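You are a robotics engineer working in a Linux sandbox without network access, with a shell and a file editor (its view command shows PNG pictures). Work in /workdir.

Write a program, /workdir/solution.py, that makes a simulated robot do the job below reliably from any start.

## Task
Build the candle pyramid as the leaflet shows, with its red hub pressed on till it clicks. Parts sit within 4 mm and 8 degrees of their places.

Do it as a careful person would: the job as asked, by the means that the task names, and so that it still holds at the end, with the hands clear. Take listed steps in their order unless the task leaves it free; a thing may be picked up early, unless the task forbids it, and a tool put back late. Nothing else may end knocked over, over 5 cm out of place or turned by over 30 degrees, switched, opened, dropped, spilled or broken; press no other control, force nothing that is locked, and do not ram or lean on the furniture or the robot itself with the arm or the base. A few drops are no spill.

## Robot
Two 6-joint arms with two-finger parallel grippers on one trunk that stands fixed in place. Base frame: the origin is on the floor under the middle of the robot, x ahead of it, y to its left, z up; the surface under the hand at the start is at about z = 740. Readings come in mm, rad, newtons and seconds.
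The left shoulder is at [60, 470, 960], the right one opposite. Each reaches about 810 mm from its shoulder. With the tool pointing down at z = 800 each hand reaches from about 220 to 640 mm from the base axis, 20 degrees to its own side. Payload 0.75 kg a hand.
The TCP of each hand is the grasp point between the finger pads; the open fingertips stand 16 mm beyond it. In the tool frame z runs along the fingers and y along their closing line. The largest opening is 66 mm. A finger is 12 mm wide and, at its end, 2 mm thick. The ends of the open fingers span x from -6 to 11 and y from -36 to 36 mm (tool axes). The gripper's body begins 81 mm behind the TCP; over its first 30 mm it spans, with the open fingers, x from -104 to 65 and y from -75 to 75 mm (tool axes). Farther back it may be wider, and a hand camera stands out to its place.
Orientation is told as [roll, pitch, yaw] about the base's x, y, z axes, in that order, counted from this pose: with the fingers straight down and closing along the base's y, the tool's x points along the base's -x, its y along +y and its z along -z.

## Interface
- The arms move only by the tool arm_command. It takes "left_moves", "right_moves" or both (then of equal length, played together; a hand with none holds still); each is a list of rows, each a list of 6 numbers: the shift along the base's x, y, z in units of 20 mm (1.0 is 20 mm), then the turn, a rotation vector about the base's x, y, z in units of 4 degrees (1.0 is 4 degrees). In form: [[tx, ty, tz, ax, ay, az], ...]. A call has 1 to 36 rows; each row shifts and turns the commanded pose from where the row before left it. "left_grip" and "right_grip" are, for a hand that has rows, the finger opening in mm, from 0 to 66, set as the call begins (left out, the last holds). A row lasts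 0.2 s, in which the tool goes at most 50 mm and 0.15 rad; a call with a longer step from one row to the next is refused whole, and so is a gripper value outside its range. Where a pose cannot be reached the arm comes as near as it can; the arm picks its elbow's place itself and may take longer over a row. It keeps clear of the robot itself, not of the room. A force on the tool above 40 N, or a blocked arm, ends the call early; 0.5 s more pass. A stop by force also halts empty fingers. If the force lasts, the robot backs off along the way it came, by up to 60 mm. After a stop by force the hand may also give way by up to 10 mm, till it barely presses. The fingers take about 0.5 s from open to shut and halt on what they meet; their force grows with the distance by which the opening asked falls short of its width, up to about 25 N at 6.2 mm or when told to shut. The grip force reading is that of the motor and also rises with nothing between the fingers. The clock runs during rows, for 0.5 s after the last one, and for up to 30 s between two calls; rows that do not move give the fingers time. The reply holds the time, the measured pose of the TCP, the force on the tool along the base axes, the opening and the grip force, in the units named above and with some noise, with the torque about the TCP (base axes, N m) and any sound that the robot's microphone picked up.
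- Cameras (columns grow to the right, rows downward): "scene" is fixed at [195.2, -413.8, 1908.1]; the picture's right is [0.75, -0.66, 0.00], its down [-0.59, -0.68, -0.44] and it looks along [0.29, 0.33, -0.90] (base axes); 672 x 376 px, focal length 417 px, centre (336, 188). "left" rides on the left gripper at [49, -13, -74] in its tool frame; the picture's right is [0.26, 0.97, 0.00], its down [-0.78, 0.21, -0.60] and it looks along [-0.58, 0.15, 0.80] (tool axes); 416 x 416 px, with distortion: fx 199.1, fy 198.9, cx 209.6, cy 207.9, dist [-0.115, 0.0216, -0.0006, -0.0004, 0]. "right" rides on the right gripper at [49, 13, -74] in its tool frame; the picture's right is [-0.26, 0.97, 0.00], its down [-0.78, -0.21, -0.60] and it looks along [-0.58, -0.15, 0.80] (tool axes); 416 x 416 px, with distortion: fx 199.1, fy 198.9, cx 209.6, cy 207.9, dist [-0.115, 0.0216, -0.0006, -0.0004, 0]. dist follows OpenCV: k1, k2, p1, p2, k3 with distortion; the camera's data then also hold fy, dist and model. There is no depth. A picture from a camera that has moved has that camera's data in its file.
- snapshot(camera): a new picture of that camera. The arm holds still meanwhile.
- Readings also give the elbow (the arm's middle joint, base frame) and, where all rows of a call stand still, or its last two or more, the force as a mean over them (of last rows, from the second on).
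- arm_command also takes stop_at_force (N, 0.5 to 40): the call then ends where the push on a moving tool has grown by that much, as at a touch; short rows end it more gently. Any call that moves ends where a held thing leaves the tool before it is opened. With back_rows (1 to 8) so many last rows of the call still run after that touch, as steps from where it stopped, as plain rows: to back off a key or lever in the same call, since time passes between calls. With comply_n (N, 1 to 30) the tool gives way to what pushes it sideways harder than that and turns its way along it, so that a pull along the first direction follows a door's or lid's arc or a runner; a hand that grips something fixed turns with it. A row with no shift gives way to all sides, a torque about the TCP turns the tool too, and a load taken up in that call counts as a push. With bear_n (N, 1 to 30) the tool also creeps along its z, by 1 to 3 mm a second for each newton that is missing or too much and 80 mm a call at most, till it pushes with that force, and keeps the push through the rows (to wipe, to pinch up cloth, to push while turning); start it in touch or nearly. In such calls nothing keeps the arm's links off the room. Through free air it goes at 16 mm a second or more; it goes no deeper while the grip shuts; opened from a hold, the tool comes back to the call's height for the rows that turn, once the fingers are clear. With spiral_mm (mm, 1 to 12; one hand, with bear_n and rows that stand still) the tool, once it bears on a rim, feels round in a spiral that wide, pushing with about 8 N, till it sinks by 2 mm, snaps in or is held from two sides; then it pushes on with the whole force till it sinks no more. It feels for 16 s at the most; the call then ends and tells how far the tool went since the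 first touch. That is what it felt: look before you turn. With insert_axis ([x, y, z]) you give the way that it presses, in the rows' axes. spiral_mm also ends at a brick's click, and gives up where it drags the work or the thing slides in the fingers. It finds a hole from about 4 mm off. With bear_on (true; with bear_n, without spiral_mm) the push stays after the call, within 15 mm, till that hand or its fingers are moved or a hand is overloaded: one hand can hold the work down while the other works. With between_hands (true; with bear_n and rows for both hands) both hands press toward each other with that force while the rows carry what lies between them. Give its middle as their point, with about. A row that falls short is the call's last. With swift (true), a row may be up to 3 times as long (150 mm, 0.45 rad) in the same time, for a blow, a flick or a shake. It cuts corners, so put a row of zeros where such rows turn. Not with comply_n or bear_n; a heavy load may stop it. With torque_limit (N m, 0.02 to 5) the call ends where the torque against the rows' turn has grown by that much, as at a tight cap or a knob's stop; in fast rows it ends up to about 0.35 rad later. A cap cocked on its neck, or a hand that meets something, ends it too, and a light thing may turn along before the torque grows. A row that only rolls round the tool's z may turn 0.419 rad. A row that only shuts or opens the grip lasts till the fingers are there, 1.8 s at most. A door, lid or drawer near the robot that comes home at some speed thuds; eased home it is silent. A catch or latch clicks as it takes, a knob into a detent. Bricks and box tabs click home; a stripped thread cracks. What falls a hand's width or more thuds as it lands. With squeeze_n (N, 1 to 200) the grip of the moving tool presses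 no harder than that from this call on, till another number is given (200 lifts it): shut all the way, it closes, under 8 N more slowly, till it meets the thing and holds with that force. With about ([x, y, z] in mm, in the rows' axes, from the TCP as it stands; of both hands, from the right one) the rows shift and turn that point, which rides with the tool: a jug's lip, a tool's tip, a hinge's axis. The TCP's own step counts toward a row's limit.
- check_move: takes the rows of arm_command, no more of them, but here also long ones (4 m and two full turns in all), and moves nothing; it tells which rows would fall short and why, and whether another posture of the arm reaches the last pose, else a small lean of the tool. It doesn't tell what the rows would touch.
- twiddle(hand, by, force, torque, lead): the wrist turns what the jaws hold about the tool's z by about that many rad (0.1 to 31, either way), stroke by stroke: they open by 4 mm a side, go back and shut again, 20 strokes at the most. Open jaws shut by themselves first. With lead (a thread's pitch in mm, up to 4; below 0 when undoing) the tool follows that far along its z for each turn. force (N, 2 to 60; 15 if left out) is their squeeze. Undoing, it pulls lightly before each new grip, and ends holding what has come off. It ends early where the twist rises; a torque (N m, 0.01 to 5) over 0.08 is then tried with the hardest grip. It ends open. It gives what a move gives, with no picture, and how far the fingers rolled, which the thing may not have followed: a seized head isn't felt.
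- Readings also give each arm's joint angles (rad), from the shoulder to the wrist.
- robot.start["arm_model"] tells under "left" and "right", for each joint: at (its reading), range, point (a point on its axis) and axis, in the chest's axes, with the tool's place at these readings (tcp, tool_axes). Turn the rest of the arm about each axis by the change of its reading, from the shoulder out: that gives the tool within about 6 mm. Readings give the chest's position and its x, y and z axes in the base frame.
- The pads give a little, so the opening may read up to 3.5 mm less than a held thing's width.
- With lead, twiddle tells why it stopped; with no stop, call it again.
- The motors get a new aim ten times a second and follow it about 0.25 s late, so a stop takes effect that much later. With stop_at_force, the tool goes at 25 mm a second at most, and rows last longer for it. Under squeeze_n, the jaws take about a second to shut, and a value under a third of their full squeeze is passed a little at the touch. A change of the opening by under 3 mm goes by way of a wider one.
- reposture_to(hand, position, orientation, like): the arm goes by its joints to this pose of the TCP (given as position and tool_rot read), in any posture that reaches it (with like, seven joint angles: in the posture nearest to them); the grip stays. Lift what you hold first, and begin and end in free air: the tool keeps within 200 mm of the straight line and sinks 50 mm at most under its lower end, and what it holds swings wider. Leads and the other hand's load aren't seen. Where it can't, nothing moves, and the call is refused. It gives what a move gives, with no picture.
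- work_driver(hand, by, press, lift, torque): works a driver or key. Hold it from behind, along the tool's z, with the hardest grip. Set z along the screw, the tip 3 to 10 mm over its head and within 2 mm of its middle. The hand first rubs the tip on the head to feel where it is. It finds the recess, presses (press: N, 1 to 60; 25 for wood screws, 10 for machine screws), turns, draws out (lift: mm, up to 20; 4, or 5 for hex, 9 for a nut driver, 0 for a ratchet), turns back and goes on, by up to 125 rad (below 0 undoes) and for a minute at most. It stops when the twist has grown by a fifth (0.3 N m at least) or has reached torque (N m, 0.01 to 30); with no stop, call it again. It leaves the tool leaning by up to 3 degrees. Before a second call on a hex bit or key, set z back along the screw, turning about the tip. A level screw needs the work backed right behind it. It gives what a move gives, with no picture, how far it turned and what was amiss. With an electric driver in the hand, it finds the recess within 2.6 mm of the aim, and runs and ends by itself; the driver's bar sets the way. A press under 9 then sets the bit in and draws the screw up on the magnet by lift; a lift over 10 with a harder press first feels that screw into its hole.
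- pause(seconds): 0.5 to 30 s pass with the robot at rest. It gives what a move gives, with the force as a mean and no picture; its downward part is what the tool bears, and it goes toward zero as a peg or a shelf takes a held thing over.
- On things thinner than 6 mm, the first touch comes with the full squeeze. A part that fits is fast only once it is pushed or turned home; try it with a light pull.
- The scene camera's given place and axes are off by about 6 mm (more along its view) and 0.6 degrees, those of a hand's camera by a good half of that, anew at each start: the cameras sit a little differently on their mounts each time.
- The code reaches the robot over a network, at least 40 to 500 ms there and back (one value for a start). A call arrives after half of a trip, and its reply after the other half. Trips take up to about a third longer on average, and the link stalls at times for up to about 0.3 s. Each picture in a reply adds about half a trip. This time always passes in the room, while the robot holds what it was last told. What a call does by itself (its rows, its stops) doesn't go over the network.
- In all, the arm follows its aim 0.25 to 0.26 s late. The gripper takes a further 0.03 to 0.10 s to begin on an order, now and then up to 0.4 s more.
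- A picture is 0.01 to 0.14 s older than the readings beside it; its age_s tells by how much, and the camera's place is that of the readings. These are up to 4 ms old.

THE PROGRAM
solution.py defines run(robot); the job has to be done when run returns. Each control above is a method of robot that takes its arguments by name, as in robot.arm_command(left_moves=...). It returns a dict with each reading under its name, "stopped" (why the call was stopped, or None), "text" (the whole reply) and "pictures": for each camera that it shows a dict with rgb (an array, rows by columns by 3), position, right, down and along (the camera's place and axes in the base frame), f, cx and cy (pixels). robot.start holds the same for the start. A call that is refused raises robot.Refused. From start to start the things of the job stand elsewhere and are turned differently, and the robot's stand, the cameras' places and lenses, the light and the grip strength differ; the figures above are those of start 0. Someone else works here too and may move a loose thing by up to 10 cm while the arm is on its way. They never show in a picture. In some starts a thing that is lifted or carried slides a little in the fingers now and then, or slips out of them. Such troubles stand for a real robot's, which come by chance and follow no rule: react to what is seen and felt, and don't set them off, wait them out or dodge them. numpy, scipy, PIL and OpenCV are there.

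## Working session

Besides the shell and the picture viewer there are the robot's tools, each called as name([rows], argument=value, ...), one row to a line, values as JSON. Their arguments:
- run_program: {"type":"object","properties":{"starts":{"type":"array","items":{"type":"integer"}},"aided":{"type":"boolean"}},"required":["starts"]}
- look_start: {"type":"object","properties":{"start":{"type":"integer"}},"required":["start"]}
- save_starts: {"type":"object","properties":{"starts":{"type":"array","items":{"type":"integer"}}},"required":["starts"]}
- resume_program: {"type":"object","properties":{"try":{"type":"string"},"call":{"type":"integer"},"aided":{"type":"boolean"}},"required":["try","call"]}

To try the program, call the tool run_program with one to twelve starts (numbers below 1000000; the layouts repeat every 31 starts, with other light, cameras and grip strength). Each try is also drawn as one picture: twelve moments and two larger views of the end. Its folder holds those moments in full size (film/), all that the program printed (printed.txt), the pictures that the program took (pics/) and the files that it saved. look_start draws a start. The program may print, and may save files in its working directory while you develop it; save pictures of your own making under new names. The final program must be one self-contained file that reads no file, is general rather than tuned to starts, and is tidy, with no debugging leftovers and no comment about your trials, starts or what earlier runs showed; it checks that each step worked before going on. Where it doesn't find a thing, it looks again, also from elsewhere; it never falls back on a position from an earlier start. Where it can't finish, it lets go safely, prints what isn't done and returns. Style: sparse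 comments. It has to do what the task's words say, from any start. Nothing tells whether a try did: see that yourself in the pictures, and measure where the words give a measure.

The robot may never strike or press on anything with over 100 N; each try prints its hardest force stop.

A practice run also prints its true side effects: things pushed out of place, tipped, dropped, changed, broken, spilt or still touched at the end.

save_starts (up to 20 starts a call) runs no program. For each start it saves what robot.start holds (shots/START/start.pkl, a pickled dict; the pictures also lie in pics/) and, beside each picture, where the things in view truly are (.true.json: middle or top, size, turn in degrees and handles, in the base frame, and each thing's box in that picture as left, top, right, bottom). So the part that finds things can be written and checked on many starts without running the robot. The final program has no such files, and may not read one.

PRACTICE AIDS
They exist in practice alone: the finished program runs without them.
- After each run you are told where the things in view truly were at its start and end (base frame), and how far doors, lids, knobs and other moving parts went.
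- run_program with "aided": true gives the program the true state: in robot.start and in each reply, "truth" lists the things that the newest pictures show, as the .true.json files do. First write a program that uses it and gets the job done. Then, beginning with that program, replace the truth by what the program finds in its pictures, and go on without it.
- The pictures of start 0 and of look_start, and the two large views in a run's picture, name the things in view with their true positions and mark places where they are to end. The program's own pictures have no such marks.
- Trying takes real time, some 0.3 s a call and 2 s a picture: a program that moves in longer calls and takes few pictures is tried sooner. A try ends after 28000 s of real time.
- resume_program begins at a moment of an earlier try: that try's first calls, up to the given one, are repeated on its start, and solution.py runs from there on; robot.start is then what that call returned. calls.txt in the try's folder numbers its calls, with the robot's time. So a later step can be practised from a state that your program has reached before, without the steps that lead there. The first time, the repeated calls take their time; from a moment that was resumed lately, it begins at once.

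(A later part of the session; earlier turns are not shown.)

run_program(starts=[337,339], aided=true)

```text
start 337: the program ran to its end; ended at 63 s after 22 calls; force stops 0; side effects: none; picture: runs/036_start337/film.png
truly, at the start (base frame, mm): pyramid base middle [425.0, -86.0, 760.0], turned -88.0 degrees; turntable middle [671.0, -472.0, 844.0], turned -52.0 degrees; little fir tree middle [337.0, 267.0, 772.0], turned 122.0 degrees; pyramid candle middle [260.0, 384.0, 782.0], turned -94.0 degrees; little fir tree middle [622.0, 307.0, 772.0], turned -160.0 degrees; pyramid candle middle [256.0, 339.0, 782.0], turned -94.0 degrees; little fir tree middle [260.0, -219.0, 772.0], turned -163.0 degrees; pyramid candle middle [253.0, 294.0, 782.0], turned -94.0 degrees; turned pillar middle [518.0, -241.0, 841.0], turned -83.0 degrees; turned pillar middle [523.0, -286.0, 841.0], turned -83.0 degrees; turned pillar middle [529.0, -331.0, 841.0], turned -83.0 degrees; three-armed yoke middle [343.0, -392.0, 745.0], turned -93.0 degrees; pyramid vane middle [573.0, 143.0, 747.0], turned -93.0 degrees; pyramid vane middle [444.0, 409.0, 756.0], turned 140.0 degrees; pyramid vane middle [456.0, 281.0, 765.0], turned 0.0 degrees; pyramid vane middle [456.0, 231.0, 765.0], turned 0.0 degrees
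truly, at the end (base frame, mm): pyramid base middle [425.0, -86.0, 760.0], turned -88.0 degrees; turntable middle [671.0, -472.0, 844.0], turned -52.0 degrees; little fir tree middle [337.0, 267.0, 772.0], turned 122.0 degrees; pyramid candle middle [260.0, 384.0, 782.0], turned -94.0 degrees; little fir tree middle [622.0, 307.0, 772.0], turned -160.0 degrees; pyramid candle middle [256.0, 339.0, 782.0], turned -94.0 degrees; little fir tree middle [260.0, -219.0, 772.0], turned -163.0 degrees; pyramid candle middle [253.0, 294.0, 782.0], turned -94.0 degrees; turned pillar middle [518.0, -241.0, 841.0], turned -83.0 degrees; turned pillar middle [523.0, -286.0, 841.0], turned -83.0 degrees; turned pillar middle [529.0, -331.0, 841.0], turned -83.0 degrees; three-armed yoke middle [343.0, -392.0, 745.0], turned -93.0 degrees; pyramid vane middle [573.0, 143.0, 747.0], turned -93.0 degrees; pyramid vane middle [444.0, 409.0, 756.0], turned 140.0 degrees; pyramid vane middle [456.0, 281.0, 765.0], turned 0.0 degrees; pyramid vane middle [456.0, 231.0, 765.0], turned 0.0 degrees

start 339: the program ran to its end; ended at 106 s after 43 calls; force stops 0; side effects: none; picture: runs/036_start339/film.png
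truly, at the start (base frame, mm): pyramid base middle [479.0, -108.0, 760.0], turned -95.0 degrees; turntable middle [629.0, -308.0, 844.0], turned 84.0 degrees; little fir tree middle [280.0, 73.0, 772.0], turned 43.0 degrees; pyramid candle middle [306.0, 358.0, 782.0], turned -91.0 degrees; little fir tree middle [376.0, 130.0, 772.0], turned -128.0 degrees; pyramid candle middle [305.0, 313.0, 782.0], turned -91.0 degrees; little fir tree middle [359.0, 35.0, 772.0], turned 119.0 degrees; pyramid candle middle [304.0, 268.0, 782.0], turned -91.0 degrees; turned pillar middle [522.0, -273.0, 841.0], turned -99.0 degrees; turned pillar middle [516.0, -317.0, 841.0], turned -99.0 degrees; turned pillar middle [509.0, -362.0, 841.0], turned -99.0 degrees; three-armed yoke middle [335.0, -338.0, 745.0], turned -99.0 degrees; pyramid vane middle [508.0, 421.0, 747.0], turned 162.0 degrees; pyramid vane middle [508.0, 265.0, 765.0], turned 0.0 degrees; pyramid vane middle [626.0, 317.0, 747.0], turned -76.0 degrees; pyramid vane middle [521.0, 173.0, 747.0], turned 74.0 degrees
truly, at the end (base frame, mm): pyramid base middle [479.0, -108.0, 760.0], turned -95.0 degrees; turntable middle [629.0, -308.0, 844.0], turned 84.0 degrees; little fir tree middle [280.0, 73.0, 772.0], turned 43.0 degrees; pyramid candle middle [306.0, 358.0, 782.0], turned -91.0 degrees; little fir tree middle [376.0, 130.0, 772.0], turned -128.0 degrees; pyramid candle middle [305.0, 313.0, 782.0], turned -91.0 degrees; little fir tree middle [359.0, 35.0, 772.0], turned 119.0 degrees; pyramid candle middle [304.0, 268.0, 782.0], turned -91.0 degrees; turned pillar middle [522.0, -273.0, 841.0], turned -99.0 degrees; turned pillar middle [516.0, -317.0, 841.0], turned -99.0 degrees; turned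 pillar middle [509.0, -362.0, 841.0], turned -99.0 degrees; three-armed yoke middle [335.0, -338.0, 745.0], turned -99.0 degrees; pyramid vane middle [508.0, 421.0, 747.0], turned 162.0 degrees; pyramid vane middle [508.0, 265.0, 765.0], turned 0.0 degrees; pyramid vane middle [626.0, 317.0, 747.0], turned -76.0 degrees; pyramid vane middle [521.0, 173.0, 747.0], turned 74.0 degrees
```

```bash
cd /workdir; ls; wc -l src/*; diff -rq src src_034
```

```text
__pycache__
an1.py
an2.py
an3.py
an4.py
an5.py
ba.py
basepos.py
build.py
cal_005_start0.pkl
cal_011_start5.pkl
cal_011_start7.pkl
chk.py
col.py
col_012_start62.npz
col_012_start81.npz
col_013_start109.npz
col_013_start110.npz
col_013_start113.npz
col_013_start116.npz
col_013_start97.npz
colours.txt
cstat.py
dev.py
devrun.py
e1.py
e2.py
e3.py
e4.py
e5.py
e6.py
ed.py
endp.py
endv.py
ev1.py
ev2.py
ev3.py
f.sh
fa.sh
fake.py
fill.py
final.py
final_033.py
fixA.py
fixB.py
fixC.py
fixD.py
full.py
jl.py
jl2.py
kin.py
lay.py
lay.txt
lay2.py
lean.py
mkcal.py
mkworld.py
mont.pyc
near_014_start0.npz
near_014_start2.npz
near_015_start2.npz
near_016_start0.npz
near_016_start2.npz
near_017_start0.npz
near_017_start2.npz
near_021_start0.npz
near_022_start0.npz
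o.sh
p1.py
p2.py
p3.py
p4.py
p5.py
p6.py
p7.py
p8.py
pf.py
pics
pm.py
rep.py
runs
sh.py
shots
sim0.py
solution.py
src
src_024
src_030
src_030b
src_032
src_032b
src_033
src_033pre
src_034
src_bak1
src_bak2
stab.py
start0
t1.py
t10.py
t11.py
t12.py
t13.py
t14.py
t15.py
t16.py
t17.py
t18.py
t19.py
t2.py
t20.py
t21.py
t22.py
t23.py
t24.py
t25.py
t26.py
t27.py
t28.py
t29.py
t3.py
t30.py
t31.py
t32.py
t33.py
t34.py
t35.py
t36.py
t37.py
t38.py
t39.py
t4.py
t40.py
t41.py
t42.py
t43.py
t44.py
t45.py
t46.py
t47.py
t48.py
t49.py
t5.py
t50.py
t51.py
t52.py
t53.py
t54.py
t55.py
t56.py
t57.py
t58.py
t59.py
t6.py
t60.py
t61.py
t62.py
t63.py
t64.py
t65.py
t66.py
t67.py
t68.py
t69.py
t7.py
t70.py
t8.py
t80.py
t81.py
t82.py
t83.py
t84.py
t85.py
t86.py
t87.py
t88.py
t89.py
t9.py
tr.py
train.py
turns.py
v
wrap.py
xlib.py
zo.py
zz.py
   163 src/a_math.py
   180 src/b_shape.py
    90 src/c_parts.py
   291 src/d_vision.py
   248 src/e_filter.py
   181 src/f_detect.py
   219 src/g_world.py
   329 src/h_motion.py
   383 src/i_plan.py
   350 src/j_handle.py
   253 src/k_build.py
  2687 total
Files src/e_filter.py and src_034/e_filter.py differ
Files src/h_motion.py and src_034/h_motion.py differ
```

```bash
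cd /workdir; cat src/j_handle.py
```

```text
# ---------------------------------------------------------------- handling

def rack_follows(before, after, place, held):
    """Whether the rack around a part's place has kept still in a hand's pictures, although the hand has risen."""
    top = vec(*place.p[:2], TABLE_Z + RACKS[held.kind].corners[:, 2].max())
    points = top + np.column_stack(combinations(np.arange(-60, 61, 3.0), np.arange(-90, 91, 3.0), [0]))
    views = (before, points), (after, points), (after, (after.pose * before.pose.inv())(points))
    was, stays, follows = (pic.lookup(pic.chance(RACK) + pic.chance(WOOD), at[None])[0] for pic, at in views)
    seen = np.all([pic.lookup(pic.chance(BLACK), at[None], 1.0)[0] < 0.3 for pic, at in views], 0)
    for rays in (at - after.pose.p for _, at in views[1:]):
        seen &= cast([(held.shape, held.pose)], after.pose.p, rays / norm(rays, axis=1, keepdims=True))[1] < 0
    return np.abs(was - follows)[seen].sum() + 8 < 0.6 * np.abs(was - stays)[seen].sum()


class Handler(Planner):
    def confirm(self, arm, body):
        """Looks at a body and makes sure that it is still about where it was."""
        pic = self.look(arm.name, [body])
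        fit = pic.fits.get(body)
        if body.lost or fit and fit.count > 25 and fit.support < 0.4 and not body.seat:
            if body is not self.other(arm).held:
                self.lose(body)
                self.discover(pic, [body.kind])
            raise Trouble(f"the {body.kind} is not where it was")
        return pic

    def approach(self, arm, body, grip, tolerance):
        """Brings the open fingers around a body."""
        start, opening = arm.solve(body.pose * grip * backed(BACK_OFF)), {arm.name + "_grip": PARTS[body.kind].opening}
        if body is self.other(arm).held:
            self.follow(arm, self.route(arm, start), **opening)
        else:
            self.travel(arm, start, **opening)
        if not body.seat:
            body.loosen(variances((2, 2, 0.3), (0.3, 0.3, 2)))
        for distance in (14, 0):
            self.confirm(arm, body)
            self.reach(arm, body.pose * grip * backed(distance), tolerance + distance / 10)

    def clasp(self, arm, body, grip):
        """Closes the fingers on a body; gives the last picture before that."""
        self.approach(arm, body, grip, 0.8)
        pic = self.confirm(arm, body)
        self.log("at grip", arm.pose.twist_to(body.pose * grip))  #DEV
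        if norm(arm.pose.p - (body.pose * grip).p) > 1.3:
            self.reach(arm, body.pose * grip, 1)
        self.grip(arm, 0, squeeze_n=6)
        self.grip(arm, 0, squeeze_n=200)
        self.log("closed", arm.width, arm.pose.twist_to(body.pose * grip))  #DEV
        return pic

    def hold(self, arm, body, grip):
        """Notes that a body is in the hand, lined up by the pads."""
        local = arm.pose.inv() * body.pose
        across = np.round(grip.R[:, 1] * 0.75) if body.kind == "vane" else grip.R[:, 1]
        centred = Pose(R=turn_onto(local.R @ across, EY) @ local.R)
        contact = grip(PAD)
        body.put(arm, centred.shifted(local(contact) * (1, 0, 1) - centred(contact)), variances(0, 0))
        body.seat, body.trust, arm.held = None, 0.8, body
        self.unsettle(arm, 1.0, 2.0)

    def pick(self, arm, body, grip):
        part = PARTS[body.kind]
        self.tag = "pick " + body.kind  #DEV
        before = self.clasp(arm, body, grip)
        place, caught = body.pose, -4.5 < arm.width - part.thickness < 6.5
        racked = body.kind in RACKS and not body.seat and place.tilt() < 8 * DEG
        either_face = body.kind == "vane" and not body.seat and not racked and abs(place.R[2, 2]) > 0.6
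        overturned = either_face and (not caught or (arm.width < TAB_WIDTH) != (place.R[2, 2] < 0))
        if overturned:
            body.put(None, place * OVERTURNED, variances(3, 3))
            grip = OVERTURNED.inv() * grip
            self.log("overturned")  #DEV
        if not caught:
            self.let_go(arm, part.opening)
            if not overturned or self.setbacks % 2:
                self.lose(body)
            raise Trouble(f"the {body.kind} is not in the grip")
        self.hold(arm, body, grip)
        self.unsettle(arm, 3.0 * overturned, 3.0 * overturned)
        start = arm.pose
        if racked:
            plumb = Pose(place.p, turn_onto(place.R[:, 2], EZ) @ place.R)
            self.slide(arm, self.aim(arm, plumb, 3), 1.5, free=False, settle=0)
        self.slide(arm, arm.pose.shifted(EZ * 38), 5, free=False)
        was = body.local  #DEV
        after = self.look(arm.name, [body])
        self.log("lifted", arm.width, was.twist_to(body.local))  #DEV
        if racked and rack_follows(before, after, place, body):
            self.slide(arm, start, 3, free=False)
            body.put(None, place, variances((4, 4, 1), (2, 2, 4)))
            arm.held = None
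            self.let_go(arm, part.opening)
            raise Trouble(f"the {body.kind} sticks in its rack")

    def hand_over(self, giver):
        """Lets the other hand take the held part from the opposite side."""
        body, taker, part = giver.held, self.other(giver), PARTS[giver.held.kind]
        self.tag = "hand over"  #DEV
        best = self.handing(giver)
        if not best:
            raise Trouble("no place to change hands")
        _, pose, grip = best
        self.log("meeting", best[0], pose.p.round(), pose.tilt() / DEG, grip(PAD).round())  #DEV
        self.park(taker)
        self.travel(giver, giver.solve(pose * body.local.inv()))
        self.unsettle(giver, 1.5, 2)
        self.clasp(taker, body, grip)
        if abs(taker.width - part.thickness) > 2.5:
            self.let_go(taker, part.opening)
            raise Trouble(f"the {body.kind} is not in the grip")
        self.hold(taker, body, grip)
        giver.held = None
        self.let_go(giver, part.opening)
        self.park(giver)
        self.look(taker.name, [body])

    def unsettle(self, arm, mm, degrees):
        """Allows for the held part having slid or swung between the fingers."""
        to_origin = lever(arm.held.local.p - PAD + 5 * EZ)
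        arm.held.loosen(to_origin @ variances(mm * vec(1, 0.3, 1), degrees * vec(0.6, 1, 0.6)) @ to_origin.T)

    def let_go(self, arm, opening):
        self.grip(arm, opening, squeeze_n=200)
        self.slide(arm, arm.pose * backed(BACK_OFF), 8, free=False)

    def aim(self, arm, goal, height):
        """The tool's pose that holds its part this high over a goal."""
        part, body = PARTS[arm.held.kind], arm.held
        now = goal.inv() * body.pose
        turn = heading((turn_onto(now.R[:, 2], EZ) @ now.R)[:, 0])
        turn -= wrap(turn, part.period) if part.period else 0
        return (goal * turned(turn) * body.local.inv()).shifted(EZ * height)

    def hover(self, arm, goal, rise):
        """Carries the held part to above a goal."""
        cost, poses = self.settings(arm, arm.held, goal, rise)
        if not np.isfinite(cost[0]):
            raise Trouble("the place is out of reach")
        self.travel(arm, arm.solve((poses[0] * arm.held.local.inv()).shifted(EZ * rise)))
        self.unsettle(arm, 1.5, 2)

    def put_down(self, arm, places):
        """Sets the held part on the table, at the best of these (cost, pose)."""
        body = arm.held
        self.tag = "down " + body.kind  #DEV
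        best = cheapest((cost + effort, place, pose) for cost, place in places
                        for effort, pose in [self.release(arm, place)])
        if not best:
            raise Trouble("no place on the table")
        _, place, pose = best
        self.log("put down", body.kind, best[0], place.p.round(), place.tilt() / DEG)  #DEV
        self.hover(arm, pose, 30)
        self.look(arm.name)
        self.reach(arm, self.aim(arm, pose, 6), 1.5, body.local.p, 5)
        self.lower(arm, self.aim(arm, pose, -4), 1.5)
        self.relax(arm)
        sinking = turn_onto(body.pose.R[:, 2], place.R[:, 2])
        body.put(None, Pose((*body.pose.p[:2], place.p[2]), sinking @ body.pose.R), variances((4, 4, 1), (2, 2, 4)))
        arm.held = None
        self.let_go(arm, PARTS[body.kind].opening)
        self.confirm(arm, body)

    def shove(self, arm, body, start, stroke):
        """Sweeps the shut fingertips over the table."""
        self.tag = "shove"  #DEV
        body.failures += 1
        on_body = body.pose.inv() * start
        self.travel(arm, arm.solve(start.shifted(35 * EZ)), **{arm.name + "_grip": 0})
        self.confirm(arm, body)
        self.reach(arm, (body.pose * on_body).shifted(12 * EZ), 3)
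        self.confirm(arm, body)
        low = (body.pose * on_body).shifted(-4 * EZ)
        self.lower(arm, low, 3)
        self.log("down", arm.force, arm.pose.p - low.p)  #DEV
        self.lower(arm, low.shifted(stroke), 3)
        self.log("shoved", arm.force, stroke, arm.pose.p - low.p)  #DEV
        self.slide(arm, arm.pose.shifted(40 * EZ - 8 * unit(stroke)), 8, free=False)
        body.local = body.local.shifted(stroke - 16 * unit(stroke))
        self.lose(body)

    def inspect(self, arm):
        """Looks with both hands at the held part and at what it goes onto."""
        near = dict(tree=["turntable"], yoke=["turntable", "pillar"], hub=["turntable", "yoke"],
                    vane=["turntable", "yoke", "hub", "vane"])
        bodies = [self.base, arm.held] + [body for body in self.of_kind(*near.get(arm.held.kind, ())) if body.seat]
        host = self.host(arm.held.kind)
        fits = [self.look(name, bodies).fits.get(host) for name in (arm.name, OTHER[arm.name])]
        if any(fit and fit.bad for fit in fits) and not any(fit and fit.good for fit in fits):
            self.lose(self.base)
            raise Trouble("the pyramid is not where it was")

    def push(self, arm, seat, goal, wobble):
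        """Lowers the held part toward a pose of the tool; gives the height over its seat that it is then seen at."""
        host = self.host(arm.held.kind)
        step = max(0.5 if wobble else 1.5, norm(goal.p - arm.pose.p) / 30)
        self.lower(arm, goal, step, wobble, 5 if arm.held is self.hub else 1)
        self.unsettle(arm, 1.0, 2.5 if wobble and arm.held.kind == "vane" else 1.5)
        self.base.loosen(variances((0.2, 0.2, 0), (0, 0, 0.1)))
        if host is not self.base or arm.held.kind == "yoke":
            self.sway(0.5, 3)
        self.inspect(arm)
        self.report(arm, host, seat, "pushed")  #DEV
        return (host.pose * seat).local(arm.held.pose.p)[2]

    def press_home(self, arm, seat, height):
        """Pushes a part that has entered its seat to the bottom, the hub until it clicks; tells if it got there."""
        kind = arm.held.kind
        for k, beyond in enumerate((5, 10, 16, 24, 34) if kind == "hub" else (3, 8, 15)):
            if self.clicked() if kind == "hub" else height < 1.3:
                return True
            place = self.host(kind).pose * seat
            goal = self.aim(arm, self.upright(place) if kind in ("hub", "vane") else place, -beyond)
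            height = self.push(arm, seat, goal, 1.0 * (k > 0))
        return (self.clicked() or height < 1.8) if kind == "hub" else height < 2.8

    def clicked(self):
        return "snap" in self.heard or "click" in self.heard

    def thread_yoke(self, arm, seat):
        """Lowers the yoke over the tip of the shaft, which may lean."""
        for height in (215, 213, 196):
            goal = self.aim(arm, self.base.pose * seat, 0)
            goal = goal.shifted(self.rotor.pose((0, 0, height)) - (goal * arm.held.local).p)
            self.reach(arm, goal, 1, arm.held.local.p, 5, vec(1, 1, 0.3))
            self.inspect(arm)
            self.report(arm, self.base, seat, "thread")  #DEV
        self.reach(arm, self.aim(arm, self.base.pose * seat, PARTS["yoke"].entry + 9), 2, arm.held.local.p, 3)

    def oversee(self, arm, seat):
        """Has the other hand watch the held part and its seat from the side."""
        body = arm.held
        reach, distance = (100, 220) if body.kind == "yoke" else (30, 150)
        target = (self.host(body.kind).pose * seat)((0, 0, PARTS[body.kind].rise - HOVER))
        skin = body.pose(body.shape.skin)
        near = np.exp(-norm(skin - target, axis=1) / reach)
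        rim = target + 9 * level(QUARTERS) + 3 * EZ
        points = [*self.random.choice(skin, 8, p=near / near.sum()), *rim]
        self.watch(self.other(arm), target, points, distance, target - arm.camera.pose.p)

    def insert(self, arm, seat):
        body = arm.held
        part, host = PARTS[body.kind], self.host(body.kind)
        self.tag = "set " + body.kind  #DEV
        self.hover(arm, host.pose * seat, part.rise)
        self.oversee(arm, seat)
        self.inspect(arm)
        self.report(arm, host, seat, "far")  #DEV
        if body.kind == "yoke":
            self.thread_yoke(arm, seat)
        self.reach(arm, self.aim(arm, host.pose * seat, part.entry + 6), 2, body.local.p, 5)
        self.heard, stuck = "", 0
        for attempt in range(12):
            self.inspect(arm)
            self.report(arm, host, seat, "over")  #DEV
            stray = self.random.normal(0, 0.7 * (attempt > 3), 3) * (1, 1, 0)
            place = (host.pose * seat).shifted(stray)
            self.reach(arm, self.aim(arm, place, part.entry + 3), 0.6, body.local.p, 5, vec(1, 1, 0.3))
            height = self.push(arm, seat, self.aim(arm, place, part.entry - 7), 1.5 * (attempt > 0))
            entered = height < part.entry - 2.5 or self.clicked()
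            if entered and self.press_home(arm, seat, height):
                break
            now = (host.pose * seat).local(body.pose.p)[2]
            # Fingers that hold a part too low keep it from going home; it is let go and checked.
            stuck += entered and body.kind in RESEATED and now < 0.4 * part.entry
            if stuck > 1:
                break
            self.slide(arm, arm.pose.shifted(EZ * (5 + max(part.entry - now, 0))), 5, free=False)
            self.unsettle(arm, 0.7, 1)
            if attempt % 4 == 3:
                self.unrest += 0.6
                self.unsettle(arm, 2, 4)
                self.oversee(arm, seat)
        else:
            raise Trouble(f"the {body.kind} does not go in")
        self.relax(arm)
        body.put(host, host.pose.inv() * body.pose, variances(1.5, 2))
        body.seat, body.trust, arm.held = seat, 0.4, None
        self.let_go(arm, part.opening)
        self.tag = "done " + body.kind  #DEV
        self.turns = 0
        if body.kind in (*ROTOR, "yoke"):
            self.sway(1, 4)
        for name in HANDS:
            self.look(name)
        self.log("sits", body.kind, "after", attempt + 1, seat.local(body.local.p), body.local.tilt() / DEG, body.trust)  #DEV

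    def twist(self, arm, grip, angle):
        """Turns the rotor with a light grip on its column."""
        self.approach(arm, self.rotor, grip, 1.5)
        self.grip(arm, 0, squeeze_n=5)
        angles = np.linspace(0, angle, int(abs(angle) / DEG / 3) + 3)[1:]
        self.play(arm, arm.solve(self.base.pose * turned(angles) * self.rotor.local * grip), free=False, settle=3)
        self.relax(arm)
        self.let_go(arm, PARTS["turntable"].opening)

    def nudge(self, arm, tools):
        """Dips the shut fingers between two vanes and takes them along an arc."""
        self.travel(arm, arm.solve(tools[0] * backed(60)), **{arm.name + "_grip": 0})
        self.look(arm.name)
        eased = tools[6].shifted(10 * unit(tools[5].p - tools[6].p))
        path = [arm.q]
        for tool in (tools[0] * backed(60), *tools, eased, eased * backed(60)):
            path += list(joint_line(path[-1], arm.solve(tool), 9))
        if not self.play(arm, np.array(path[1:]), free=False):
            raise Trouble("the arm was stopped")

    def turn_rotor(self, angle):
        self.tag = "turn"  #DEV
        by_vane = bool(self.seated("vane"))
        planner, most = (self.nudging, 125 * DEG) if by_vane else (self.twisting, 80 * DEG)
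        self.turns += 1
        for step in np.clip(angle, -most, most) * vec(1, 0.75, 0.5, 0.3):
            best = cheapest(planner(arm, step) for arm in self.arms.values() if not arm.held)
            if best:
                break
        else:
            raise Trouble("the rotor is out of reach")
        self.turns -= step != angle
        _, arm, way = best
        before = self.rotor.local  #DEV
        self.park(self.other(arm))
        if by_vane:
            self.nudge(arm, way)
        else:
            self.twist(arm, way, step)
        self.rotor.local = turned(step) * self.rotor.local
        self.sway(1, 5)
        if by_vane:
            top = self.hub.pose((0, 0, 40))
            self.watch(arm, top, top + 95 * level(np.arange(12) * np.pi / 6), 200)
        self.look(arm.name)
        self.log("turned", arm.name, step / DEG, before.twist_to(self.rotor.local))  #DEV

    def straighten(self):
        """Takes hold of a seated vane and brings the leaning rotor back over the middle, where it stays."""
        self.tag = "straighten"  #DEV
        taking = self.taking(self.seated("vane"))
        if not taking:
            return self.turn_rotor(30 * DEG)
        _, arm, body, grip = taking
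        body.failures += 1
        self.approach(arm, body, grip, 1.2)
        self.grip(arm, 0, squeeze_n=6)
        self.reach(arm, arm.pose.shifted((self.upright(body.pose).p - body.pose.p) * (1, 1, 0)), 1.2, step=1.5)
        self.sway(1.5, 4, rotvec(turn_onto(self.rotor.local.R[:, 2], EZ))[:2])
        self.let_go(arm, PARTS["vane"].opening)
        self.look(arm.name)
```

```bash
cd /workdir; cat src/k_build.py
```

```text
# ---------------------------------------------------------------- the job

class Builder(Handler):
    def __init__(self, robot):
        super().__init__(robot)
        self.passed_on, self.missed, self.setbacks, self.reviewed = [], [], 0, False
        self.mishaps = Trouble, robot.Refused, ValueError, IndexError

    def sits_badly(self, body):
        askew = norm(body.seat.local(body.local.p) * (0.7, 0.7, 1)) > 3.5 or body.local.tilt() > 9 * DEG
        return askew and body.kind in RESEATED and body.reseatings < 3

    def audit(self):
        """Takes back the parts that, also at a second look, have left their seats or sit badly."""
        doubtful = [body for body in self.seated(*STEPS) if body.trust < 0 or self.sits_badly(body)]
        for body in doubtful:
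            self.log("doubt", body.kind, body.trust, body.seat.local(body.local.p), body.local.tilt() / DEG)  #DEV
            body.put(body.parent, Pose(body.seat.p, turn_onto(body.local.R[:, 2], EZ) @ body.local.R), variances(2, 3))
            body.trust = 0.1
        if doubtful and not self.base.lost:
            self.base.loosen(variances((3, 3, 0), (0, 0, 3)))
            self.review(doubtful[:2])
        for body in doubtful:
            if body.trust < 0:
                self.lose(body)
            elif self.sits_badly(body):
                self.log("sits badly", body.kind, body.seat.local(body.local.p), body.local.tilt() / DEG)  #DEV
                body.seat = None
                body.reseatings += 1

    def find(self, bodies):
        """Makes sure that the base and one of these bodies are known; looks for parts that have just gone astray."""
        needed = [body for body in self.of_kind("base", *STEPS)
                  if body.lost and (body in (self.base, *bodies) or body not in self.missed)]
        if needed:
            self.thorough = True
            for arm in self.arms.values():
                self.park(arm)
            self.discover(self.look("scene"), LANDMARKS)
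            self.search(needed, 3 if any(not body.lost for body in bodies) and not self.base.lost else 12)
        self.missed = [body for body in self.bodies if body.lost]
        if self.base.lost or all(body.lost for body in bodies) and self.free_seats(bodies[0].kind):
            self.setbacks += 2
            raise Trouble("not found")

    def make_room(self):
        """Shifts a vane that lies where the base would stand much better; tells whether it did."""
        bar = min([self.site_cost(self.base.pose)] + [cost for cost, _ in self.base_sites()]) - 2.5
        for body in self.loose("vane") if bar > 0 else ():
            if norm(body.pose.p - self.base.pose.p) < 280 and body.pose.tilt() > 15 * DEG and not body.failures:
                with self.supposing(gone=[body]):
                    helps = any(cost < bar for cost, _ in self.base_sites())
                if helps and self.taking([body]):
                    return self.shift([body])
        return False

    def move_base(self):
        """Brings a base that stands awkwardly for the arms to a better place; tells whether it did."""
        places = [place for place in self.base_sites() if place[0] < self.site_cost(self.base.pose) - 1.5]
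        self.log("site", self.base.pose.p.round(), self.site_cost(self.base.pose), [(round(float(c), 1), p.p[:2]) for c, p in places[:1]])  #DEV
        options = []
        for arm in self.arms.values() if places else ():
            costs, grips = self.takings(arm, self.base)
            for cost, place in places[:6]:
                total = cost + costs + self.settings(arm, self.base, place, 30, np.isfinite(costs))[0]
                options.append((total.min(), arm, grips[total.argmin()]))
        best = cheapest(options)
        if best:
            self.base.failures += 1
            self.pick(best[1], self.base, best[2])
            self.put_down(best[1], places)
        return bool(best)

    def shift(self, bodies):
        """Takes up one of these parts, or shoves one, or takes up one that is in their way; tells whether it could."""
        taking = self.taking(bodies)
        for body in () if taking else bodies:
            way = self.shoving(body)
            if way:
                self.shove(way[1], body, *way[2:])
                self.find([body])
                return True
        taking = taking or self.taking([other for other in map(self.blocker, bodies) if other])
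        if not taking:
            return False
        _, arm, body, grip = taking
        costs, grips = self.takings(arm, body, None, PARTS[body.kind].plain)
        if np.isfinite(costs.min()):
            costs, grips = costs[np.isfinite(costs)], grips[np.isfinite(costs)]
            totals = [costs + onward for onward, _ in self.stopovers(arm, body, grips)]
            grip = grips[np.min(totals or [costs], 0).argmin()]
        body.failures += 1
        self.pick(arm, body, grip)
        return True

    def set_aside(self, arm):
        body = arm.held
        places = self.base_sites() if body is self.base else self.stopovers(arm, body, body.local.inv()[None])
        self.put_down(arm, [(np.min(cost), place) for cost, place in places])

    def clear_ground(self, kind):
        """Shifts a later part that would be hard to take beside the grown pyramid; tells whether there was one."""
        for body in self.loose(*STEPS[STEPS.index(kind) + 1:]):
            with self.supposing(due=body):
                later = self.taking([body], rolled=body.failures > 0)
            if later and later[0] > 5 and not body.failures:
                now = self.taking([body], rolled=False)
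                later = not now or now[0] > later[0] - 2
            if not later and body.failures < 4 and self.shift([body]):
                return True
        return False

    def deliver(self, arm):
        """Seats the held part, or else turns the rotor for it or puts it down."""
        body = arm.held
        if body is self.base:
            return self.set_aside(arm)
        if body.kind == "vane" and body.local.R[2, 2] > 0.55 and self.setbacks % 4 < 3:
            return self.hand_over(arm)
        self.find([body])
        best = None
        if body.kind == self.next_step() and self.setbacks % 3 < 2:
            best = cheapest((costs[0] + bool(angle), seat, angle)
                            for (_, seat, angle), costs in self.seatings(body, {arm: True}).items())
        if not best:
            self.set_aside(arm)
        elif best[2]:
            self.turn_rotor(best[2])
        else:
            self.insert(arm, best[1])

    def advance(self, kind):
        """One piece of work toward seating the next part of this kind."""
        self.find([body for body in self.of_kind(kind) if not body.seat])
        if kind != self.next_step():
            return
        if kind == "turntable" and self.base.failures < 3 and (self.make_room() or self.move_base()):
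            return
        if kind in ("turntable", "pillar", "yoke", "hub") and not self.seated(kind) and self.clear_ground(kind):
            return
        loose = self.loose(kind)
        # A seat beyond one arm's reach can be filled by the other arm from a seat that both reach.
        seated = [body for body in self.seated(kind) if kind in ("pillar", "candle") and body not in self.passed_on]
        plans = self.plan(kind, loose + seated) if loose else []
        self.log(kind, [(round(float(p[0]), 2), p[1].name, round(p[5] / DEG)) for p in plans])  #DEV
        if not plans:
            if not self.shift(loose):
                for body in loose:
                    body.loosen(variances(5, 6))
                    self.lose(body)
                raise Trouble("out of reach")
            return
        _, arm, body, grip, seat, angle = (min if kind in ROTOR else max)(plans, key=lambda plan: plan[0])
        if angle:
            return self.turn_rotor(angle)
        if body.seat:
            self.passed_on.append(body)
        self.log("take", body.pose.p.round(), body.pose.tilt() / DEG, "grip", grip(PAD).round(), np.arccos(-grip.R[2, 2]) / DEG)  #DEV
        body.failures += 1
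        self.pick(arm, body, grip)
        self.insert(arm, seat)
        body.failures -= 1

    def withdraw(self):
        """Gets both hands clear after something went wrong."""
        self.floor = TABLE_Z
        for arm in self.arms.values():
            with contextlib.suppress(*self.mishaps):
                self.relax(arm)
            with contextlib.suppress(*self.mishaps):
                if self.clearance(arm, arm.q[None])[0] < 20:
                    if arm.held:
                        self.slide(arm, arm.pose.shifted(EZ * PARTS[arm.held.kind].rise), 5, free=False)
                    else:
                        self.let_go(arm, max(arm.width, 19))

    def lean(self):
        return norm(self.base.pose.local(self.hub.pose.p)[:2])

    def review(self, bodies):
        """Looks from both sides at the whole pyramid, and closely at these parts of it."""
        for arm in self.arms.values():
            self.park(arm)
        self.tag = "review"  #DEV
        self.sway(1, 1)
        for arm in self.arms.values():
            if not arm.held:
                self.view(arm, self.base.pose((0, 0, 120)), 280, 25 * DEG)
                self.look(arm.name)
                for body in bodies:
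                    top = body.pose((0, 0, body.shape.corners[:, 2].max() if body is self.hub else 10))
                    with contextlib.suppress(Trouble):
                        self.watch(arm, top, top + 18 * level(QUARTERS) + 3 * EZ, 170)
                        self.look(arm.name)
                self.log("lean", self.base.pose.local(self.hub.pose.p))  #DEV
                self.park(arm)

    def proceed(self):
        """Does the next piece of work; tells whether all is done."""
        self.audit()
        holder, kind = next((arm for arm in self.arms.values() if arm.held), None), self.next_step()
        reviewed, self.reviewed = self.reviewed, False
        if holder:
            self.deliver(holder)
        elif kind:
            self.advance(kind)
        elif not reviewed:
            self.review([self.hub])
            self.reviewed = True
        elif self.lean() > 3:
            self.straighten()
        else:
            return True
        return False

    def build(self):
        record, rounds = 0, 0
        with contextlib.suppress(*self.mishaps):
            self.survey()
        while rounds < 20 and self.setbacks < 9:
            self.checkpoint()  #DEV
            if len(self.seated(*STEPS)) > record:
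                record, rounds, self.setbacks = len(self.seated(*STEPS)), 0, 0
            rounds += 1
            self.unrest = min(0.4 * self.setbacks, 1.5)
            try:
                if self.proceed():
                    return
            except self.mishaps as trouble:
                print(f"{self.next_step() or 'last look'}: {trouble}; trying again")
                self.setbacks += 1
                self.withdraw()

    def finish(self):
        """Puts down what is still held, clears the hands and tells how far the job got."""
        for arm in self.arms.values():
            for _ in range(3):
                with contextlib.suppress(*self.mishaps):
                    if arm.held:
                        self.set_aside(arm)
                with contextlib.suppress(*self.mishaps):
                    self.park(arm)
        missing = [f"{len(self.free_seats(kind))} x {kind}" for kind in STEPS if self.free_seats(kind)]
        missing += ["the rotor leans"] * bool(not missing and self.lean() > 4)
        print("Not in place: " + ", ".join(missing) if missing else "The pyramid is built.")


def run(robot):
    builder = Builder(robot)
    builder.build()
    builder.finish()
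```

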